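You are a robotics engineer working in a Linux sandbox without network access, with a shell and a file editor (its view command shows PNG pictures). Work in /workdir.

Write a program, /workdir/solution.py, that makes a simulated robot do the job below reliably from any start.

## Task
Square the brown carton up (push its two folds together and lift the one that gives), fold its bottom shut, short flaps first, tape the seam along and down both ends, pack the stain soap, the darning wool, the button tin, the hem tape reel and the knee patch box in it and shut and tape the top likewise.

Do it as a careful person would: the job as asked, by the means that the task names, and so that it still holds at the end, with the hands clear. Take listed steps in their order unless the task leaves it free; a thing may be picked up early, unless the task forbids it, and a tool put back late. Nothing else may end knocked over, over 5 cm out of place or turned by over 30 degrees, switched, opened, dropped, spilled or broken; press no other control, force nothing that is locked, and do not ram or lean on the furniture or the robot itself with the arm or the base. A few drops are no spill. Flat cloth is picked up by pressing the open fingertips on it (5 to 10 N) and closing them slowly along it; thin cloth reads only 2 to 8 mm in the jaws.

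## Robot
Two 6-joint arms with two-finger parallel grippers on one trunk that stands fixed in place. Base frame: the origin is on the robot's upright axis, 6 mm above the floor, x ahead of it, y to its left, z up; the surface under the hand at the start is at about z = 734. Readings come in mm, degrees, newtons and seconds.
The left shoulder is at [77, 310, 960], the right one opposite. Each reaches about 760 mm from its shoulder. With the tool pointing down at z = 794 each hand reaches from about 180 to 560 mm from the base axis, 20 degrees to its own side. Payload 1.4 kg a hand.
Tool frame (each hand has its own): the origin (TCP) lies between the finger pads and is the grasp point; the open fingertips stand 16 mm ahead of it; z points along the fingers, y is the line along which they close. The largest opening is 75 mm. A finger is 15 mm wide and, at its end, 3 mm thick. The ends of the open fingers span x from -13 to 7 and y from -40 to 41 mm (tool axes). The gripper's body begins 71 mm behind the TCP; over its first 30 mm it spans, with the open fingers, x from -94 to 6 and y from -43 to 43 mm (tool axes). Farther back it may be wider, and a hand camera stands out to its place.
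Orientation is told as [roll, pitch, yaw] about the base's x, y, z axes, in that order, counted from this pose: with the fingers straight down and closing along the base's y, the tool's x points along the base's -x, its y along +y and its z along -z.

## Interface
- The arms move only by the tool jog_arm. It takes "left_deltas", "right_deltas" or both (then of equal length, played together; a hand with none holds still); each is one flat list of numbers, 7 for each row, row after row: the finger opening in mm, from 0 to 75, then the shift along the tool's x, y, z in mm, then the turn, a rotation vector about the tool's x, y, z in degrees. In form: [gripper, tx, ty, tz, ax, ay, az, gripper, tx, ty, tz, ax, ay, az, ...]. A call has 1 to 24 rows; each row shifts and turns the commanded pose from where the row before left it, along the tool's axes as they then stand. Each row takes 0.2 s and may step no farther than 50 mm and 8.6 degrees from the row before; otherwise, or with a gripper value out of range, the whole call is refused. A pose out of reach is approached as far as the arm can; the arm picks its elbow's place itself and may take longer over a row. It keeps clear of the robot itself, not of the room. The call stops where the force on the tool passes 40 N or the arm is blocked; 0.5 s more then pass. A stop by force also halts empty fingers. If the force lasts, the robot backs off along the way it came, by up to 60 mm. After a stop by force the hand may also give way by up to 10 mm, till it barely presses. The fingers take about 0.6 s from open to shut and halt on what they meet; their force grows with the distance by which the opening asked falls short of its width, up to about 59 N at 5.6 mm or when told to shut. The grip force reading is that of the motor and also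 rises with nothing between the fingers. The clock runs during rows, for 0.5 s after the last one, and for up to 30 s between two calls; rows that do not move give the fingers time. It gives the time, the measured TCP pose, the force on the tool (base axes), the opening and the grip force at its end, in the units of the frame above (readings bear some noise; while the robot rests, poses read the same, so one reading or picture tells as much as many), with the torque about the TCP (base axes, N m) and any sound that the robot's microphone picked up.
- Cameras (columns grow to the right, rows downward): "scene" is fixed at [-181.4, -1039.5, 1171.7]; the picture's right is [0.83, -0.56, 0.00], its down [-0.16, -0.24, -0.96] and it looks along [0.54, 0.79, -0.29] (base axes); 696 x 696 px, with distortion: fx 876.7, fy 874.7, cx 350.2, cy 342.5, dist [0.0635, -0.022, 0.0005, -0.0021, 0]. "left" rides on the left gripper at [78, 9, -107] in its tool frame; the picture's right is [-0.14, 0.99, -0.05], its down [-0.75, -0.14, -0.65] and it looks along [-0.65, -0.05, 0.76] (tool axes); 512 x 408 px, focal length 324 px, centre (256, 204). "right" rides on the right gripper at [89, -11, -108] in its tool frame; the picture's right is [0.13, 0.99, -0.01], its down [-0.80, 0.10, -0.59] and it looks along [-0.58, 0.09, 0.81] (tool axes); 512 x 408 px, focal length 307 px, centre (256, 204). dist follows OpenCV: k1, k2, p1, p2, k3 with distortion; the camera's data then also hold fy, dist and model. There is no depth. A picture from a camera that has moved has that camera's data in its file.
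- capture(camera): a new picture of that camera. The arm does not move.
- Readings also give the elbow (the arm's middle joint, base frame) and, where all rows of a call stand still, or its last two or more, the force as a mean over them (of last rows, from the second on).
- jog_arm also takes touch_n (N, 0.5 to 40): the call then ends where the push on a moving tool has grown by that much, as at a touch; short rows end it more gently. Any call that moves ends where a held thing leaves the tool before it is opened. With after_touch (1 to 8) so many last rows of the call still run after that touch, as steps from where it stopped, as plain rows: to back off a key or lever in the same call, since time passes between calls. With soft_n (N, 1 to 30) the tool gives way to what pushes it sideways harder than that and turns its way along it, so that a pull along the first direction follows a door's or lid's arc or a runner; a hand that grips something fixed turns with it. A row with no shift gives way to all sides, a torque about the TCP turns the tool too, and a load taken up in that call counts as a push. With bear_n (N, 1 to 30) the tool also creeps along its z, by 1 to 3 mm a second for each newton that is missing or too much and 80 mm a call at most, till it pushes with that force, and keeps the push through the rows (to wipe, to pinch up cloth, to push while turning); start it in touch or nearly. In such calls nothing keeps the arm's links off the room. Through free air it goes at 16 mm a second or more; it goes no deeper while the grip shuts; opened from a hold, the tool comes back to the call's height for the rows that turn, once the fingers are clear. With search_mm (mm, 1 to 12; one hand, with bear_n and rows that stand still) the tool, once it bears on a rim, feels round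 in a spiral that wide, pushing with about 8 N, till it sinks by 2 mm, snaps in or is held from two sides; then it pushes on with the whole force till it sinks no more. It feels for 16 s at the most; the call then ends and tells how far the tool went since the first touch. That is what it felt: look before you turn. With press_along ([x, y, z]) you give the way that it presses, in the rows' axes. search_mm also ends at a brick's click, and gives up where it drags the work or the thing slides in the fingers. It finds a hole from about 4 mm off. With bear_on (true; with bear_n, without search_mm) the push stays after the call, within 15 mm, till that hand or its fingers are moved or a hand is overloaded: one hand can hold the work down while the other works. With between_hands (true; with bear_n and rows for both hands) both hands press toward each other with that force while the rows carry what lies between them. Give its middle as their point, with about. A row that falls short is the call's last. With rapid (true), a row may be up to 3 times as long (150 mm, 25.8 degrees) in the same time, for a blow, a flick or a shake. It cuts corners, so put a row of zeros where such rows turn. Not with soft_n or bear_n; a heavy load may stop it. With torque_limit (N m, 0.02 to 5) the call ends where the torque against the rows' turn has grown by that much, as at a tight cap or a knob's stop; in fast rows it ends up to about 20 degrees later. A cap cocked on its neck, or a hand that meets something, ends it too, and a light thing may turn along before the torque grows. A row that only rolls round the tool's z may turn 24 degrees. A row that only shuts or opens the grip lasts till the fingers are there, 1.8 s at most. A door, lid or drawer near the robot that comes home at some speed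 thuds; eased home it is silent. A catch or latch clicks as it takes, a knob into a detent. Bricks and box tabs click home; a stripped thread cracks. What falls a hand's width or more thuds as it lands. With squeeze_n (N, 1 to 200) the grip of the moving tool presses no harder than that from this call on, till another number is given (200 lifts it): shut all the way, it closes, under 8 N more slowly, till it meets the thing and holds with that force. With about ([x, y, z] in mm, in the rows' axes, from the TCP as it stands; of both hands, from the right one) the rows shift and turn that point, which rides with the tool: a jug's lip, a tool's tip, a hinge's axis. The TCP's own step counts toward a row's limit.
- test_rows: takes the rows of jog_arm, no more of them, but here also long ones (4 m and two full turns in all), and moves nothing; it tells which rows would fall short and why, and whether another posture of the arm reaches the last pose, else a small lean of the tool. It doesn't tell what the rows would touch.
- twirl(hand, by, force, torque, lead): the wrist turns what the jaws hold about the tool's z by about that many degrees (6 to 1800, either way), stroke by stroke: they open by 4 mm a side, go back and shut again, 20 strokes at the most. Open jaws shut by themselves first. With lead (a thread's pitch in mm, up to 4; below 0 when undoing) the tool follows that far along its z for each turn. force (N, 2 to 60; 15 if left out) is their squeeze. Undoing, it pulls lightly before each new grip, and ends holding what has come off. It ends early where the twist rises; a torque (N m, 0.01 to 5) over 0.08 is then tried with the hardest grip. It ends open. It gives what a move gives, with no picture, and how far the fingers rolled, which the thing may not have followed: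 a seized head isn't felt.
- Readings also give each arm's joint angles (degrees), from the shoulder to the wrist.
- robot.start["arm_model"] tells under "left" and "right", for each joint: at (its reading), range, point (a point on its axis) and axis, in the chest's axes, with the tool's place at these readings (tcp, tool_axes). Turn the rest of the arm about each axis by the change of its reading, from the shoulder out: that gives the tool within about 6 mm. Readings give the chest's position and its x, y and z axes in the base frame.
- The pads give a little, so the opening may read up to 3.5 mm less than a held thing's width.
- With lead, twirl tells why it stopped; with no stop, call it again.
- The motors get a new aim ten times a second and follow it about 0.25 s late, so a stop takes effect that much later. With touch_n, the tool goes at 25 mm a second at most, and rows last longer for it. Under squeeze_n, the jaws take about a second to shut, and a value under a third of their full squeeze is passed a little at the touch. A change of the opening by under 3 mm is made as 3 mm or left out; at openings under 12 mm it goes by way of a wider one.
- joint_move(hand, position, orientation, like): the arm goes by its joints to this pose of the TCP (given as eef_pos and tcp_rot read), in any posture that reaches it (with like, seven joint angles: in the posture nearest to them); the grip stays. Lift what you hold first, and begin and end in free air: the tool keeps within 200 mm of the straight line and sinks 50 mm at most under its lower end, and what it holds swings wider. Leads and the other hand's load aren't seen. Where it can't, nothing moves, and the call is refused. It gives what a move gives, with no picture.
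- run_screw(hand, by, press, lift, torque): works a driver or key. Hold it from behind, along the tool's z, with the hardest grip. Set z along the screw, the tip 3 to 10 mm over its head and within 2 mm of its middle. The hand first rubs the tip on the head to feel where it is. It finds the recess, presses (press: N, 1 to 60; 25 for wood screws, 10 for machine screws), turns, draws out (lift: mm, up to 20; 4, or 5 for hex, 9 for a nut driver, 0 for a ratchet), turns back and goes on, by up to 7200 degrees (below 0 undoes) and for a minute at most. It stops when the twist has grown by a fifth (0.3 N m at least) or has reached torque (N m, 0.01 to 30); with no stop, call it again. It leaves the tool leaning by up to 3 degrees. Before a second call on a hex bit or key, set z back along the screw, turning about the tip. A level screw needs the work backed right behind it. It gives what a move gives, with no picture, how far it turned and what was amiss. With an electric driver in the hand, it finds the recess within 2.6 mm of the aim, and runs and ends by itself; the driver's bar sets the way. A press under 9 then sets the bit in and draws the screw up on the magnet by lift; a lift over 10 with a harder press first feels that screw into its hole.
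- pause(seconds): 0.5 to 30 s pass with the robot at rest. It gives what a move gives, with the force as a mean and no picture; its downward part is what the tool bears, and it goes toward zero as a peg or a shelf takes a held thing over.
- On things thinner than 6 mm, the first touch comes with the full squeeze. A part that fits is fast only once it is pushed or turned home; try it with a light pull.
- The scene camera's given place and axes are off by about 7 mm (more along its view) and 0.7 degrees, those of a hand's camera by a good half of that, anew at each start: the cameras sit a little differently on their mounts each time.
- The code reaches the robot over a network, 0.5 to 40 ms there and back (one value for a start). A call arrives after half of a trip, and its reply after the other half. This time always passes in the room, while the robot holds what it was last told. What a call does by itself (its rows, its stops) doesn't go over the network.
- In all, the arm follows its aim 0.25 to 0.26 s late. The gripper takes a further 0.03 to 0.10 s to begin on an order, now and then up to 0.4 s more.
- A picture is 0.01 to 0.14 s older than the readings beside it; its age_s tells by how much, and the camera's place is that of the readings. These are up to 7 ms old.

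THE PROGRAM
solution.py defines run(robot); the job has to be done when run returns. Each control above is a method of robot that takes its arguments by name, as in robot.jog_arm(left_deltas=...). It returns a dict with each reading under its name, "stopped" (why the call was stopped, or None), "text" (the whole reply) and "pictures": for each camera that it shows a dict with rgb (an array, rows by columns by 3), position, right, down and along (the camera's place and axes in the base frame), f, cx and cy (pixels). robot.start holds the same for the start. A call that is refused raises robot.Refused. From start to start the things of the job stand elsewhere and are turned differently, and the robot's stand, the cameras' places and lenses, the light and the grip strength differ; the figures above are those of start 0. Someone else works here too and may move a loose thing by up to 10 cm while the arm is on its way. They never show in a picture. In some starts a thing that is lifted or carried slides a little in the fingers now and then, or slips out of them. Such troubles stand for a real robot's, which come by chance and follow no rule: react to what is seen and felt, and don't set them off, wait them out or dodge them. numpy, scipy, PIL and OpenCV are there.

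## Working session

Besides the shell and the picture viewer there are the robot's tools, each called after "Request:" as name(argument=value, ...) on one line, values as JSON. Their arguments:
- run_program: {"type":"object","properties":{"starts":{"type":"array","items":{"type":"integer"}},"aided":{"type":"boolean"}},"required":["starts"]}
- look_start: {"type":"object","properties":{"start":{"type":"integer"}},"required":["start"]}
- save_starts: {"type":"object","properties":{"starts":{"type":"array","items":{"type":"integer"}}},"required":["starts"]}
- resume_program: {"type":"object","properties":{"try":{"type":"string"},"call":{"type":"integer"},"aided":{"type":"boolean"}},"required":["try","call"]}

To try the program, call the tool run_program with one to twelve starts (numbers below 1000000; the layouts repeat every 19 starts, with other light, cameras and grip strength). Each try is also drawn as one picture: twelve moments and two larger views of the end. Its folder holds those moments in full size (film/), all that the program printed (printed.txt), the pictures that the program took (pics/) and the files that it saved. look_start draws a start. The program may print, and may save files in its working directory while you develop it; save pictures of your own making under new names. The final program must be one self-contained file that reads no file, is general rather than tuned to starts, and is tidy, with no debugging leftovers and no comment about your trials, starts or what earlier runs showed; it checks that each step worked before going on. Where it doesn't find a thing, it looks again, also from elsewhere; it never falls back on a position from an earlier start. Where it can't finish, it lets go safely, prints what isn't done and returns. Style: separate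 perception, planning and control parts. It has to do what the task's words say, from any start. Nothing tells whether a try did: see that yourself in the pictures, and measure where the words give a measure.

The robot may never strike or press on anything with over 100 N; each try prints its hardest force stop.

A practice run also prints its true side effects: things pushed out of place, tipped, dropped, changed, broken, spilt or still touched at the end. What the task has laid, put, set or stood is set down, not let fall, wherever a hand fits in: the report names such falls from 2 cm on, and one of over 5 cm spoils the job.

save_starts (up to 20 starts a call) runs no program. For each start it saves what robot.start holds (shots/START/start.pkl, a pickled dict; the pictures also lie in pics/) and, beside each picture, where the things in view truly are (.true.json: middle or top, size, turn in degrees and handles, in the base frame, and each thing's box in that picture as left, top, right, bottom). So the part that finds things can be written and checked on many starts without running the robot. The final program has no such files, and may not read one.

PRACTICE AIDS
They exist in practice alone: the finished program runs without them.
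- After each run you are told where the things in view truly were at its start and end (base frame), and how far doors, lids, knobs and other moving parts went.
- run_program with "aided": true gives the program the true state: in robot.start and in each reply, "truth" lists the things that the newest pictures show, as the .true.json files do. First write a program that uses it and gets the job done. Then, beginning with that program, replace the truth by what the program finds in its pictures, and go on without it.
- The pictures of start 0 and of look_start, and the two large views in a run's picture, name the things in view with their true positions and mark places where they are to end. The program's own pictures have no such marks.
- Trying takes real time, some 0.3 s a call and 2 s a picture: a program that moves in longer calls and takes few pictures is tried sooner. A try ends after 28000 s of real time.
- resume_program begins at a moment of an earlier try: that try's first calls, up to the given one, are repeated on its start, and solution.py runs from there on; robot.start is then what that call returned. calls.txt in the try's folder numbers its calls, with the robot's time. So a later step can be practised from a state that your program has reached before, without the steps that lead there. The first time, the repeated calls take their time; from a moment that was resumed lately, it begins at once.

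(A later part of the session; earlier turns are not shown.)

Request:
run_program(starts=[172,182,186,195,185,190,178,193], aided=true)

```text
start 172: the program ran to its end; ended at 2163 s after 1016 calls; force stops 0; side effects: none; picture: runs/101_start172/film.png
truly, at the start (base frame, mm): stain soap middle [466.0, 32.0, 769.0], turned -96.0 degrees; brown carton inside top [409.0, -153.0, 828.0], turned -117.0 degrees; darning wool middle [561.0, 55.0, 775.0], turned 8.0 degrees; button tin middle [335.0, 49.0, 769.0], turned 97.0 degrees; hem tape reel middle [454.0, 135.0, 769.0], turned -34.0 degrees; knee patch box middle [373.0, 132.0, 766.0], turned -39.0 degrees; brown carton front bottom flap middle [370.0, -133.0, 751.0], turned to 0.0 degrees (shut 90.0, open 0.0); brown carton back bottom flap middle [302.0, -267.0, 760.0], turned to 0.0 degrees (shut 90.0, open 0.0); brown carton left bottom flap middle [389.0, -104.0, 757.0], turned to 0.0 degrees (shut 90.0, open 0.0); brown carton back wall middle [381.0, -307.0, 760.0], turned to 178.0 degrees (shut 90.0, open 0.0); brown carton left wall middle [465.0, -142.0, 757.0], turned to 2.0 degrees (shut 90.0, open 0.0); brown carton right bottom flap middle [290.0, -300.0, 753.0], turned to -0.0 degrees (shut 90.0, open 0.0); brown carton right wall middle [365.0, -339.0, 753.0], turned to 2.0 degrees (shut 90.0, open 0.0); brown carton front top flap middle [528.0, -214.0, 751.0], turned to 0.0 degrees (shut 90.0, open 0.0); brown carton back top flap middle [460.0, -348.0, 760.0], turned to 0.0 degrees (shut 90.0, open 0.0); brown carton left top flap middle [541.0, -181.0, 757.0], turned to 0.0 degrees (shut 90.0, open 0.0)
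truly, at the end (base frame, mm): brown carton middle [470.0, -90.0, 801.0], turned 0.0 degrees; brown carton left top flap middle [398.0, -166.0, 847.0], turned to 91.7 degrees (shut 90.0, open 0.0); brown carton back top flap middle [474.0, -205.0, 852.0], turned to 90.4 degrees (shut 90.0, open 0.0); brown carton back wall middle [474.0, -244.0, 801.0], turned to 91.7 degrees (shut 90.0, open 0.0); brown carton left wall middle [360.0, -167.0, 801.0], turned to 88.3 degrees (shut 90.0, open 0.0); red tape gun middle [410.0, -594.0, 778.0], turned -1.0 degrees; brown carton front top flap middle [470.0, -128.0, 852.0], turned to 90.4 degrees (shut 90.0, open 0.0); brown carton right top flap middle [546.0, -168.0, 848.0], turned to 91.1 degrees (shut 90.0, open 0.0); brown carton back bottom flap middle [474.0, -205.0, 751.0], turned to 90.0 degrees (shut 90.0, open 0.0); goods board middle [457.0, 82.0, 752.0], turned -94.0 degrees
truly, parts that move: brown carton front bottom flap turns from 90 (shut) to 0 (open) degrees: 0 at the start, -3.4 to 90.5 on the way, 90 at the end; brown carton back bottom flap turns from 90 (shut) to 0 (open) degrees: 0 at the start, -12.4 to 90.4 on the way, 90 at the end; brown carton left bottom flap turns from 90 (shut) to 0 (open) degrees: 0 at the start, 0 to 153.2 on the way, 89.7 at the end; brown carton back wall turns from 90 (shut) to 0 (open) degrees: 178 at the start, 45 to 178 on the way, 91.7 at the end; brown carton left wall turns from 90 (shut) to 0 (open) degrees: 2 at the start, 2 to 135 on the way, 88.3 at the end; brown carton right bottom flap turns from 90 (shut) to 0 (open) degrees: -0 at the start, -0.9 to 153.2 on the way, 89.7 at the end; brown carton right wall turns from 90 (shut) to 0 (open) degrees: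 2 at the start, 2 to 135 on the way, 88.3 at the end; brown carton front top flap turns from 90 (shut) to 0 (open) degrees: 0 at the start, -2.1 to 90.4 on the way, 90.4 at the end
505 Setback: the fingers missed the darning wool.
887 Setback: the tape parted too soon.
948 Setback: the tape parted too soon.
1008 Setback: the tape parted too soon.
1014 Not done: tape the top (the tape does not hold).

start 182: the program ran to its end; ended at 2143 s after 1019 calls; force stops 0; side effects: none; picture: runs/101_start182/film.png
truly, at the start (base frame, mm): stain soap middle [602.0, 121.0, 751.0], turned 18.0 degrees; brown carton inside top [426.0, -155.0, 809.0], turned -97.0 degrees; darning wool middle [381.0, 121.0, 757.0], turned -23.0 degrees; button tin middle [416.0, 40.0, 750.0], turned 132.0 degrees; hem tape reel middle [458.0, 134.0, 751.0], turned -48.0 degrees; knee patch box middle [514.0, 86.0, 748.0], turned 134.0 degrees; brown carton front bottom flap middle [382.0, -150.0, 733.0], turned to 0.0 degrees (shut 90.0, open 0.0); brown carton left bottom flap middle [391.0, -115.0, 739.0], turned to 0.0 degrees (shut 90.0, open 0.0); brown carton back bottom flap middle [364.0, -298.0, 742.0], turned to 0.0 degrees (shut 90.0, open 0.0); brown carton right bottom flap middle [363.0, -334.0, 735.0], turned to -0.0 degrees (shut 90.0, open 0.0); brown carton left wall middle [475.0, -126.0, 739.0], turned to 2.0 degrees (shut 90.0, open 0.0); brown carton back wall middle [452.0, -309.0, 742.0], turned to 178.0 degrees (shut 90.0, open 0.0); brown carton right wall middle [447.0, -344.0, 735.0], turned to 2.0 degrees (shut 90.0, open 0.0); brown carton front top flap middle [559.0, -172.0, 733.0], turned to 0.0 degrees (shut 90.0, open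 0.0); brown carton left top flap middle [559.0, -136.0, 739.0], turned to 0.0 degrees (shut 90.0, open 0.0); brown carton back top flap middle [540.0, -320.0, 742.0], turned to 0.0 degrees (shut 90.0, open 0.0)
truly, at the end (base frame, mm): brown carton middle [477.0, -98.0, 783.0], turned 0.0 degrees; brown carton left top flap middle [406.0, -173.0, 829.0], turned to 91.1 degrees (shut 90.0, open 0.0); brown carton back top flap middle [483.0, -213.0, 834.0], turned to 90.3 degrees (shut 90.0, open 0.0); brown carton left wall middle [368.0, -174.0, 783.0], turned to 87.5 degrees (shut 90.0, open 0.0); brown carton back wall middle [482.0, -251.0, 783.0], turned to 92.5 degrees (shut 90.0, open 0.0); red tape gun middle [433.0, -578.0, 760.0], turned -6.0 degrees; brown carton front top flap middle [477.0, -136.0, 834.0], turned to 90.3 degrees (shut 90.0, open 0.0); brown carton right top flap middle [554.0, -177.0, 830.0], turned to 90.3 degrees (shut 90.0, open 0.0)
truly, parts that move: brown carton front bottom flap turns from 90 (shut) to 0 (open) degrees: 0 at the start, -4.6 to 90.4 on the way, 90 at the end; brown carton left bottom flap turns from 90 (shut) to 0 (open) degrees: 0 at the start, -1.3 to 154.4 on the way, 89.7 at the end; brown carton back bottom flap turns from 90 (shut) to 0 (open) degrees: 0 at the start, -9 to 90.4 on the way, 90 at the end; brown carton right bottom flap turns from 90 (shut) to 0 (open) degrees: -0 at the start, -0 to 152.9 on the way, 89.7 at the end; brown carton left wall turns from 90 (shut) to 0 (open) degrees: 2 at the start, 2 to 135 on the way, 87.5 at the end; brown carton back wall turns from 90 (shut) to 0 (open) degrees: 178 at the start, 45 to 178 on the way, 92.5 at the end; brown carton right wall turns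 from 90 (shut) to 0 (open) degrees: 2 at the start, 2 to 135 on the way, 87.5 at the end; brown carton front top flap turns from 90 (shut) to 0 (open) degrees: 0 at the start, -1.8 to 90.4 on the way, 90.3 at the end
852 Setback: the tape parted too soon.
912 Setback: the tape parted too soon.
1003 Setback: the tape was not heard to run down the near end and to part there.
1007 Not done: tape the top (the tape does not hold).

start 186: the program ran to its end; ended at 2180 s after 1021 calls; force stops 0; side effects: none; picture: runs/101_start186/film.png
truly, at the start (base frame, mm): brown carton middle [484.0, -26.0, 745.0], turned -86.0 degrees; stain soap middle [343.0, 260.0, 763.0], turned 78.0 degrees; brown carton inside top [440.0, -29.0, 822.0], turned -86.0 degrees; darning wool middle [426.0, 162.0, 769.0], turned -152.0 degrees; button tin middle [346.0, 158.0, 763.0], turned -164.0 degrees; hem tape reel middle [425.0, 247.0, 763.0], turned 105.0 degrees; knee patch box middle [516.0, 197.0, 760.0], turned -19.0 degrees; goods board middle [433.0, 205.0, 746.0], turned -84.0 degrees; brown carton front bottom flap middle [396.0, -33.0, 745.0], turned to 0.0 degrees (shut 90.0, open 0.0); brown carton left bottom flap middle [397.0, 3.0, 752.0], turned to 0.0 degrees (shut 90.0, open 0.0); brown carton back bottom flap middle [407.0, -182.0, 754.0], turned to 0.0 degrees (shut 90.0, open 0.0); brown carton right bottom flap middle [414.0, -217.0, 748.0], turned to -0.0 degrees (shut 90.0, open 0.0); brown carton left wall middle [481.0, 9.0, 752.0], turned to 2.0 degrees (shut 90.0, open 0.0); brown carton back wall middle [496.0, -175.0, 754.0], turned to 178.0 degrees (shut 90.0, open 0.0); brown carton right wall middle [498.0, -211.0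, 748.0], turned to 2.0 degrees (shut 90.0, open 0.0); brown carton left top flap middle [566.0, 16.0, 752.0], turned to 0.0 degrees (shut 90.0, open 0.0)
truly, at the end (base frame, mm): brown carton middle [453.0, -80.0, 796.0], turned 2.0 degrees; brown carton left top flap middle [385.0, -157.0, 842.0], turned to 90.4 degrees (shut 90.0, open 0.0); brown carton back top flap middle [463.0, -195.0, 846.0], turned to 90.3 degrees (shut 90.0, open 0.0); goods board middle [433.0, 204.0, 746.0], turned -84.0 degrees; brown carton back wall middle [464.0, -233.0, 796.0], turned to 92.5 degrees (shut 90.0, open 0.0); brown carton left wall middle [347.0, -160.0, 796.0], turned to 87.5 degrees (shut 90.0, open 0.0); brown carton front top flap middle [454.0, -118.0, 846.0], turned to 90.3 degrees (shut 90.0, open 0.0); red tape gun middle [549.0, -468.0, 772.0], turned 3.0 degrees; brown carton back bottom flap middle [463.0, -195.0, 745.0], turned to 90.0 degrees (shut 90.0, open 0.0)
truly, parts that move: brown carton front bottom flap turns from 90 (shut) to 0 (open) degrees: 0 at the start, -4.6 to 90.5 on the way, 90 at the end; brown carton left bottom flap turns from 90 (shut) to 0 (open) degrees: 0 at the start, -0.3 to 155.1 on the way, 89.7 at the end; brown carton back bottom flap turns from 90 (shut) to 0 (open) degrees: 0 at the start, -10.2 to 90.4 on the way, 90 at the end; brown carton right bottom flap turns from 90 (shut) to 0 (open) degrees: -0 at the start, -0 to 152.1 on the way, 89.7 at the end; brown carton left wall turns from 90 (shut) to 0 (open) degrees: 2 at the start, 2 to 135 on the way, 87.5 at the end; brown carton back wall turns from 90 (shut) to 0 (open) degrees: 178 at the start, 45 to 178 on the way, 92.5 at the end; brown carton right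 wall turns from 90 (shut) to 0 (open) degrees: 2 at the start, 2 to 135 on the way, 87.5 at the end; brown carton left top flap turns from 90 (shut) to 0 (open) degrees: 0 at the start, 0 to 150.5 on the way, 90.4 at the end
614 Setback: the fingers missed the knee patch box.
879 Setback: the tape parted too soon.
946 Setback: the tape parted too soon.
1013 Setback: the tape parted too soon.
1019 Not done: tape the top (the tape does not hold).

start 195: the program ran to its end; ended at 2224 s after 1073 calls; force stops 0; side effects: none; picture: runs/101_start195/film.png
truly, at the start (base frame, mm): brown carton middle [468.0, -118.0, 741.0], turned -97.0 degrees; stain soap middle [377.0, 186.0, 759.0], turned 97.0 degrees; brown carton inside top [424.0, -112.0, 818.0], turned -97.0 degrees; darning wool middle [451.0, 122.0, 765.0], turned -119.0 degrees; button tin middle [349.0, 96.0, 759.0], turned 165.0 degrees; hem tape reel middle [455.0, 202.0, 759.0], turned -130.0 degrees; knee patch box middle [558.0, 151.0, 756.0], turned 85.0 degrees; brown carton front bottom flap middle [380.0, -107.0, 741.0], turned to 0.0 degrees (shut 90.0, open 0.0); brown carton left bottom flap middle [389.0, -72.0, 747.0], turned to 0.0 degrees (shut 90.0, open 0.0); brown carton back bottom flap middle [361.0, -255.0, 750.0], turned to 0.0 degrees (shut 90.0, open 0.0); brown carton right bottom flap middle [360.0, -290.0, 743.0], turned to -0.0 degrees (shut 90.0, open 0.0); brown carton left wall middle [473.0, -83.0, 747.0], turned to 2.0 degrees (shut 90.0, open 0.0); brown carton back wall middle [449.0, -267.0, 750.0], turned to 178.0 degrees (shut 90.0, open 0.0); brown carton right wall middle [444.0, -302.0, 743.0], turned to 2.0 degrees (shut 90.0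, open 0.0); goods board middle [458.0, 139.0, 742.0], turned -90.0 degrees; brown carton left top flap middle [557.0, -94.0, 747.0], turned to 0.0 degrees (shut 90.0, open 0.0)
truly, at the end (base frame, mm): brown carton middle [474.0, -113.0, 791.0], turned 1.0 degrees; brown carton left top flap middle [405.0, -189.0, 837.0], turned to 91.2 degrees (shut 90.0, open 0.0); brown carton back top flap middle [482.0, -228.0, 842.0], turned to 90.3 degrees (shut 90.0, open 0.0); brown carton left wall middle [367.0, -191.0, 791.0], turned to 87.4 degrees (shut 90.0, open 0.0); brown carton back wall middle [483.0, -266.0, 791.0], turned to 92.6 degrees (shut 90.0, open 0.0); brown carton front top flap middle [475.0, -151.0, 842.0], turned to 90.3 degrees (shut 90.0, open 0.0); red tape gun middle [493.0, -509.0, 768.0], turned 12.0 degrees; goods board middle [458.0, 139.0, 742.0], turned -90.0 degrees; brown carton right top flap middle [552.0, -190.0, 838.0], turned to 90.4 degrees (shut 90.0, open 0.0); brown carton back bottom flap middle [482.0, -228.0, 741.0], turned to 90.0 degrees (shut 90.0, open 0.0)
truly, parts that move: brown carton front bottom flap turns from 90 (shut) to 0 (open) degrees: 0 at the start, -4.3 to 90.4 on the way, 90 at the end; brown carton left bottom flap turns from 90 (shut) to 0 (open) degrees: 0 at the start, 0 to 151.2 on the way, 89.7 at the end; brown carton back bottom flap turns from 90 (shut) to 0 (open) degrees: 0 at the start, -11.3 to 90.4 on the way, 90 at the end; brown carton right bottom flap turns from 90 (shut) to 0 (open) degrees: -0 at the start, -0.3 to 150 on the way, 89.7 at the end; brown carton left wall turns from 90 (shut) to 0 (open) degrees: 2 at the start, 2 to 135 on the way, 87.4 at the end; brown carton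 back wall turns from 90 (shut) to 0 (open) degrees: 178 at the start, 45 to 178 on the way, 92.6 at the end; brown carton right wall turns from 90 (shut) to 0 (open) degrees: 2 at the start, 2 to 135 on the way, 87.4 at the end; brown carton left top flap turns from 90 (shut) to 0 (open) degrees: 0 at the start, 0 to 151.8 on the way, 91.2 at the end
547 Setback: a move was cut short (stopped in row 5 (right hand): the held thing left the tool; the commanded pose is now the measured one).
575 Setback: a move was cut short (stopped in row 1 (right hand): the held thing left the tool; the commanded pose is now the measured one).
912 Setback: the tape parted too soon.
972 Setback: the tape parted too soon.
1060 The carton is packed and sealed.

start 185: the program ran to its end; ended at 863 s after 412 calls; force stops 0; side effects: none; picture: runs/101_start185/film.png
truly, at the start (base frame, mm): stain soap middle [427.0, 4.0, 755.0], turned -117.0 degrees; brown carton inside top [408.0, -238.0, 814.0], turned -97.0 degrees; darning wool middle [366.0, 94.0, 761.0], turned 21.0 degrees; button tin middle [332.0, 18.0, 755.0], turned 147.0 degrees; hem tape reel middle [457.0, 77.0, 755.0], turned 128.0 degrees; knee patch box middle [536.0, -22.0, 752.0], turned -85.0 degrees; brown carton front bottom flap middle [364.0, -232.0, 737.0], turned to 0.0 degrees (shut 90.0, open 0.0); brown carton left bottom flap middle [372.0, -198.0, 743.0], turned to 0.0 degrees (shut 90.0, open 0.0); brown carton back bottom flap middle [344.0, -381.0, 746.0], turned to 0.0 degrees (shut 90.0, open 0.0); brown carton right bottom flap middle [344.0, -416.0, 739.0], turned to -0.0 degrees (shut 90.0, open 0.0); brown carton left wall middle [456.0, -209.0, 743.0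], turned to 2.0 degrees (shut 90.0, open 0.0); brown carton back wall middle [433.0, -392.0, 746.0], turned to 178.0 degrees (shut 90.0, open 0.0); brown carton right wall middle [428.0, -427.0, 739.0], turned to 2.0 degrees (shut 90.0, open 0.0); brown carton left top flap middle [541.0, -220.0, 743.0], turned to 0.0 degrees (shut 90.0, open 0.0); brown carton front top flap middle [540.0, -255.0, 737.0], turned to 0.0 degrees (shut 90.0, open 0.0); brown carton back top flap middle [521.0, -404.0, 746.0], turned to 0.0 degrees (shut 90.0, open 0.0)
truly, at the end (base frame, mm): brown carton middle [521.0, 120.0, 757.0], turned 121.0 degrees; stain soap middle [426.0, 24.0, 755.0], turned -110.0 degrees; brown carton inside top [575.0, 156.0, 817.0], turned 121.0 degrees; darning wool middle [355.0, 108.0, 761.0], turned 28.0 degrees; button tin middle [330.0, 29.0, 755.0], turned 155.0 degrees; hem tape reel middle [449.0, 100.0, 755.0], turned 134.0 degrees; knee patch box middle [537.0, 7.0, 752.0], turned -79.0 degrees; brown carton right top flap middle [409.0, 192.0, 849.0], turned to 0.2 degrees (shut 90.0, open 0.0); brown carton back top flap middle [479.0, 112.0, 929.0], turned to 1.5 degrees (shut 90.0, open 0.0); brown carton right wall middle [480.0, 233.0, 825.0], turned to 87.8 degrees (shut 90.0, open 0.0); brown carton back wall middle [553.0, 155.0, 904.0], turned to 92.2 degrees (shut 90.0, open 0.0); brown carton right bottom flap middle [538.0, 223.0, 814.0], turned to 90.9 degrees (shut 90.0, open 0.0); brown carton back bottom flap middle [586.0, 171.0, 852.0], turned to 90.3 degrees (shut 90.0, open 0.0); brown carton front top flap middle [448.0, 78.0, 784.0], turned to 1.2 degrees (shut 90.0, open 0.0); red tape gun middle [474.0, -205.0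, 762.0], turned -41.0 degrees; brown carton front bottom flap middle [571.0, 152.0, 779.0], turned to 90.4 degrees (shut 90.0, open 0.0)
truly, parts that move: brown carton front bottom flap turns from 90 (shut) to 0 (open) degrees: 0 at the start, 0 to 90.5 on the way, 90.4 at the end; brown carton left bottom flap turns from 90 (shut) to 0 (open) degrees: 0 at the start, -0.3 to 151.7 on the way, 92.1 at the end; brown carton back bottom flap turns from 90 (shut) to 0 (open) degrees: 0 at the start, -17.3 to 90.4 on the way, 90.3 at the end; brown carton right bottom flap turns from 90 (shut) to 0 (open) degrees: -0 at the start, -0 to 152.7 on the way, 90.9 at the end; brown carton left wall turns from 90 (shut) to 0 (open) degrees: 2 at the start, 2 to 135 on the way, 87.8 at the end; brown carton back wall turns from 90 (shut) to 0 (open) degrees: 178 at the start, 45 to 178 on the way, 92.2 at the end; brown carton right wall turns from 90 (shut) to 0 (open) degrees: 2 at the start, 2 to 135 on the way, 87.8 at the end; brown carton left top flap turns from 90 (shut) to 0 (open) degrees: 0 at the start, 0 to 0 on the way, -0 at the end
221 Setback: the fingers missed the flap.
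233 Setback: the fingers missed the flap.
244 Setback: the fingers missed the flap.
391 Setback: a move was cut short (stopped in row 24 (right hand): the held thing left the tool; the commanded pose is now the measured one).
409 Not done: tape the bottom, turn the carton over, pack the goods, fold the top shut, tape the top (the carton was not found).

start 190: the program ran to its end; ended at 2106 s after 994 calls; force stops 0; side effects: none; picture: runs/101_start190/film.png
truly, at the start (base frame, mm): stain soap middle [551.0, 109.0, 763.0], turned -174.0 degrees; brown carton inside top [454.0, -152.0, 822.0], turned -72.0 degrees; darning wool middle [459.0, 69.0, 769.0], turned 110.0 degrees; button tin middle [356.0, 53.0, 763.0], turned -112.0 degrees; hem tape reel middle [458.0, 171.0, 763.0], turned 121.0 degrees; knee patch box middle [358.0, 139.0, 760.0], turned -122.0 degrees; brown carton left bottom flap middle [405.0, -131.0, 751.0], turned to 0.0 degrees (shut 90.0, open 0.0); brown carton front bottom flap middle [412.0, -166.0, 745.0], turned to 0.0 degrees (shut 90.0, open 0.0); brown carton left wall middle [486.0, -105.0, 751.0], turned to 2.0 degrees (shut 90.0, open 0.0); brown carton back bottom flap middle [458.0, -308.0, 754.0], turned to 0.0 degrees (shut 90.0, open 0.0); brown carton right bottom flap middle [472.0, -341.0, 748.0], turned to -0.0 degrees (shut 90.0, open 0.0); brown carton back wall middle [542.0, -281.0, 754.0], turned to 178.0 degrees (shut 90.0, open 0.0); brown carton left top flap middle [567.0, -79.0, 751.0], turned to 0.0 degrees (shut 90.0, open 0.0); brown carton front top flap middle [581.0, -111.0, 745.0], turned to 0.0 degrees (shut 90.0, open 0.0); brown carton right wall middle [553.0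, -315.0, 748.0], turned to 2.0 degrees (shut 90.0, open 0.0); goods board middle [461.0, 110.0, 746.0], turned -85.0 degrees
truly, at the end (base frame, mm): brown carton middle [457.0, -92.0, 796.0], turned 3.0 degrees; brown carton left top flap middle [391.0, -171.0, 841.0], turned to 91.3 degrees (shut 90.0, open 0.0); brown carton back top flap middle [470.0, -207.0, 846.0], turned to 90.4 degrees (shut 90.0, open 0.0); brown carton left wall middle [353.0, -175.0, 796.0], turned to 87.5 degrees (shut 90.0, open 0.0); brown carton back wall middle [472.0, -245.0, 796.0], turned to 92.5 degrees (shut 90.0, open 0.0); brown carton front top flap middle [459.0, -130.0, 846.0], turned to 90.3 degrees (shut 90.0, open 0.0); goods board middle [461.0, 110.0, 746.0], turned -85.0 degrees; red tape gun middle [500.0, -558.0, 772.0], turned -7.0 degrees; brown carton back bottom flap middle [470.0, -207.0, 745.0], turned to 90.0 degrees (shut 90.0, open 0.0)
truly, parts that move: brown carton left bottom flap turns from 90 (shut) to 0 (open) degrees: 0 at the start, 0 to 153.6 on the way, 89.7 at the end; brown carton front bottom flap turns from 90 (shut) to 0 (open) degrees: 0 at the start, -4.3 to 90.4 on the way, 90 at the end; brown carton left wall turns from 90 (shut) to 0 (open) degrees: 2 at the start, 2 to 135 on the way, 87.5 at the end; brown carton back bottom flap turns from 90 (shut) to 0 (open) degrees: 0 at the start, -9.6 to 90.4 on the way, 90 at the end; brown carton right bottom flap turns from 90 (shut) to 0 (open) degrees: -0 at the start, -0.1 to 154 on the way, 89.7 at the end; brown carton back wall turns from 90 (shut) to 0 (open) degrees: 178 at the start, 45 to 178 on the way, 92.5 at the end; brown carton left top flap turns from 90 (shut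) to 0 (open) degrees: 0 at the start, 0 to 151.8 on the way, 91.3 at the end; brown carton front top flap turns from 90 (shut) to 0 (open) degrees: 0 at the start, -2.6 to 90.4 on the way, 90.3 at the end
619 Setback: a move was cut short (stopped in row 6 (left hand): the held thing left the tool; the commanded pose is now the measured one).
855 Setback: the tape parted too soon.
916 Setback: the tape parted too soon.
985 Setback: the tape parted too soon.
992 Not done: tape the top (the tape does not hold).

start 178: the program ran to its end; ended at 2102 s after 997 calls; force stops 0; side effects: none; picture: runs/101_start178/film.png
truly, at the start (base frame, mm): brown carton middle [497.0, -123.0, 747.0], turned -88.0 degrees; stain soap middle [374.0, 167.0, 765.0], turned 13.0 degrees; brown carton inside top [452.0, -125.0, 824.0], turned -88.0 degrees; darning wool middle [472.0, 114.0, 771.0], turned 96.0 degrees; button tin middle [396.0, 86.0, 765.0], turned 166.0 degrees; hem tape reel middle [459.0, 180.0, 765.0], turned -138.0 degrees; knee patch box middle [573.0, 154.0, 762.0], turned 73.0 degrees; brown carton front bottom flap middle [408.0, -126.0, 747.0], turned to 0.0 degrees (shut 90.0, open 0.0); brown carton left bottom flap middle [411.0, -91.0, 753.0], turned to 0.0 degrees (shut 90.0, open 0.0); brown carton back bottom flap middle [413.0, -276.0, 756.0], turned to 0.0 degrees (shut 90.0, open 0.0); goods board middle [474.0, 135.0, 748.0], turned -74.0 degrees; brown carton right bottom flap middle [418.0, -311.0, 750.0], turned to -0.0 degrees (shut 90.0, open 0.0); brown carton left wall middle [495.0, -88.0, 753.0], turned to 2.0 degrees (shut 90.0, open 0.0); brown carton back wall middle [502.0, -273.0, 756.0], turned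 to 178.0 degrees (shut 90.0, open 0.0); brown carton right wall middle [503.0, -308.0, 750.0], turned to 2.0 degrees (shut 90.0, open 0.0); brown carton front top flap middle [585.0, -120.0, 747.0], turned to 0.0 degrees (shut 90.0, open 0.0)
truly, at the end (base frame, mm): brown carton middle [456.0, -85.0, 798.0], turned 3.0 degrees; brown carton left top flap middle [390.0, -164.0, 844.0], turned to 90.1 degrees (shut 90.0, open 0.0); brown carton back top flap middle [470.0, -199.0, 848.0], turned to 90.3 degrees (shut 90.0, open 0.0); brown carton left wall middle [352.0, -168.0, 798.0], turned to 87.4 degrees (shut 90.0, open 0.0); brown carton back wall middle [472.0, -238.0, 798.0], turned to 92.6 degrees (shut 90.0, open 0.0); brown carton front top flap middle [458.0, -123.0, 848.0], turned to 90.3 degrees (shut 90.0, open 0.0); red tape gun middle [507.0, -520.0, 774.0], turned -18.0 degrees; goods board middle [473.0, 135.0, 748.0], turned -74.0 degrees; brown carton right top flap middle [538.0, -158.0, 844.0], turned to 90.4 degrees (shut 90.0, open 0.0); brown carton back bottom flap middle [470.0, -199.0, 747.0], turned to 90.0 degrees (shut 90.0, open 0.0)
truly, parts that move: brown carton front bottom flap turns from 90 (shut) to 0 (open) degrees: 0 at the start, -3.9 to 90.4 on the way, 90 at the end; brown carton left bottom flap turns from 90 (shut) to 0 (open) degrees: 0 at the start, 0 to 153.2 on the way, 89.7 at the end; brown carton back bottom flap turns from 90 (shut) to 0 (open) degrees: 0 at the start, -9.6 to 90.4 on the way, 90 at the end; brown carton right bottom flap turns from 90 (shut) to 0 (open) degrees: -0 at the start, -0 to 152 on the way, 89.7 at the end; brown carton left wall turns from 90 (shut) to 0 (open) degrees: 2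 at the start, 2 to 135 on the way, 87.4 at the end; brown carton back wall turns from 90 (shut) to 0 (open) degrees: 178 at the start, 45 to 178 on the way, 92.6 at the end; brown carton right wall turns from 90 (shut) to 0 (open) degrees: 2 at the start, 2 to 135 on the way, 87.4 at the end; brown carton front top flap turns from 90 (shut) to 0 (open) degrees: 0 at the start, -1.4 to 90.4 on the way, 90.3 at the end
863 Setback: the tape parted too soon.
930 Setback: the tape parted too soon.
989 Setback: the tape parted too soon.
995 Not done: tape the top (the tape does not hold).

start 193: the program ran to its end; ended at 2084 s after 981 calls; force stops 0; side effects: none; picture: runs/101_start193/film.png
truly, at the start (base frame, mm): stain soap middle [578.0, 30.0, 766.0], turned 43.0 degrees; brown carton inside top [375.0, -216.0, 824.0], turned -99.0 degrees; darning wool middle [480.0, -8.0, 772.0], turned 47.0 degrees; button tin middle [387.0, -15.0, 765.0], turned -169.0 degrees; hem tape reel middle [507.0, 75.0, 766.0], turned 131.0 degrees; knee patch box middle [390.0, 68.0, 763.0], turned -131.0 degrees; brown carton front bottom flap middle [332.0, -209.0, 748.0], turned to 0.0 degrees (shut 90.0, open 0.0); brown carton back bottom flap middle [307.0, -356.0, 757.0], turned to 0.0 degrees (shut 90.0, open 0.0); brown carton back wall middle [395.0, -371.0, 757.0], turned to 178.0 degrees (shut 90.0, open 0.0); brown carton left bottom flap middle [341.0, -175.0, 754.0], turned to 0.0 degrees (shut 90.0, open 0.0); brown carton left wall middle [425.0, -188.0, 754.0], turned to 2.0 degrees (shut 90.0, open 0.0); brown carton right bottom flap middle [305.0, -392.0, 750.0], turned to -0.0 degrees (shut 90.0, open 0.0); brown carton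 right wall middle [389.0, -406.0, 750.0], turned to 2.0 degrees (shut 90.0, open 0.0); brown carton front top flap middle [507.0, -237.0, 748.0], turned to 0.0 degrees (shut 90.0, open 0.0); brown carton back top flap middle [483.0, -385.0, 757.0], turned to 0.0 degrees (shut 90.0, open 0.0); brown carton left top flap middle [509.0, -202.0, 754.0], turned to 0.0 degrees (shut 90.0, open 0.0)
truly, at the end (base frame, mm): brown carton middle [475.0, -99.0, 798.0], turned -1.0 degrees; brown carton left top flap middle [403.0, -173.0, 845.0], turned to 90.5 degrees (shut 90.0, open 0.0); brown carton back top flap middle [479.0, -215.0, 849.0], turned to 90.3 degrees (shut 90.0, open 0.0); brown carton left wall middle [365.0, -174.0, 798.0], turned to 87.4 degrees (shut 90.0, open 0.0); brown carton back wall middle [478.0, -253.0, 798.0], turned to 92.6 degrees (shut 90.0, open 0.0); red tape gun middle [371.0, -621.0, 775.0], turned -2.0 degrees; brown carton front top flap middle [474.0, -137.0, 849.0], turned to 90.3 degrees (shut 90.0, open 0.0); brown carton back bottom flap middle [479.0, -215.0, 748.0], turned to 90.0 degrees (shut 90.0, open 0.0)
truly, parts that move: brown carton front bottom flap turns from 90 (shut) to 0 (open) degrees: 0 at the start, -2.5 to 90.4 on the way, 90 at the end; brown carton back bottom flap turns from 90 (shut) to 0 (open) degrees: 0 at the start, -19.5 to 90.4 on the way, 90 at the end; brown carton back wall turns from 90 (shut) to 0 (open) degrees: 178 at the start, 45 to 178 on the way, 92.6 at the end; brown carton left bottom flap turns from 90 (shut) to 0 (open) degrees: 0 at the start, -4.1 to 152.1 on the way, 89.7 at the end; brown carton left wall turns from 90 (shut) to 0 (open) degrees: 2 at the start, 2 to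 135 on the way, 87.4 at the end; brown carton right bottom flap turns from 90 (shut) to 0 (open) degrees: -0 at the start, -0 to 151.2 on the way, 89.7 at the end; brown carton right wall turns from 90 (shut) to 0 (open) degrees: 2 at the start, 2 to 135 on the way, 87.4 at the end; brown carton front top flap turns from 90 (shut) to 0 (open) degrees: 0 at the start, -0.3 to 90.4 on the way, 90.3 at the end
845 Setback: the tape parted too soon.
914 Setback: the tape parted too soon.
974 Setback: the tape parted too soon.
979 Not done: tape the top (the tape does not hold).
```

```bash
cd /workdir && ls src && wc -l src/* && ls dev
```

```text
00_head.py
10_arm.py
20_things.py
30_cameras.py
35_fitting.py
40_finding.py
50_paths.py
55_plans.py
70_control.py
75_bench.py
80_carton.py
82_things.py
90_job.py
   177 src/00_head.py
   103 src/10_arm.py
   204 src/20_things.py
   158 src/30_cameras.py
   190 src/35_fitting.py
   154 src/40_finding.py
    73 src/50_paths.py
   611 src/55_plans.py
   217 src/70_control.py
   186 src/75_bench.py
   234 src/80_carton.py
   236 src/82_things.py
    98 src/90_job.py
  2641 total
__pycache__
build
cal7.npy
dryall
ed.py
ends.py
farlook.py
fh.py
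fh2.py
fh3.py
g
g1.py
g2.py
g3.py
guns.py
h1.py
k1.py
k2.py
k3.py
k4.py
lab.py
last
leans.py
leans2.py
leans3.py
legs.py
montage.py
ov.py
p1.py
p2.py
p3.py
p4.py
p5.py
p6.py
p7.py
p8.py
p9.py
packed.py
packsim.py
peek.py
peek2.py
pics.py
pk.py
pp.py
py
rips.py
seg
side.py
side2.py
skews.py
sol.py
st.py
states
sum
t1.py
tapes.py
tl
to1.py
unused.py
use
w.py
x1.py
x2.py
x3.py
x4.py
x5.py
x6.py
x7.py
y1.py
y2.py
```

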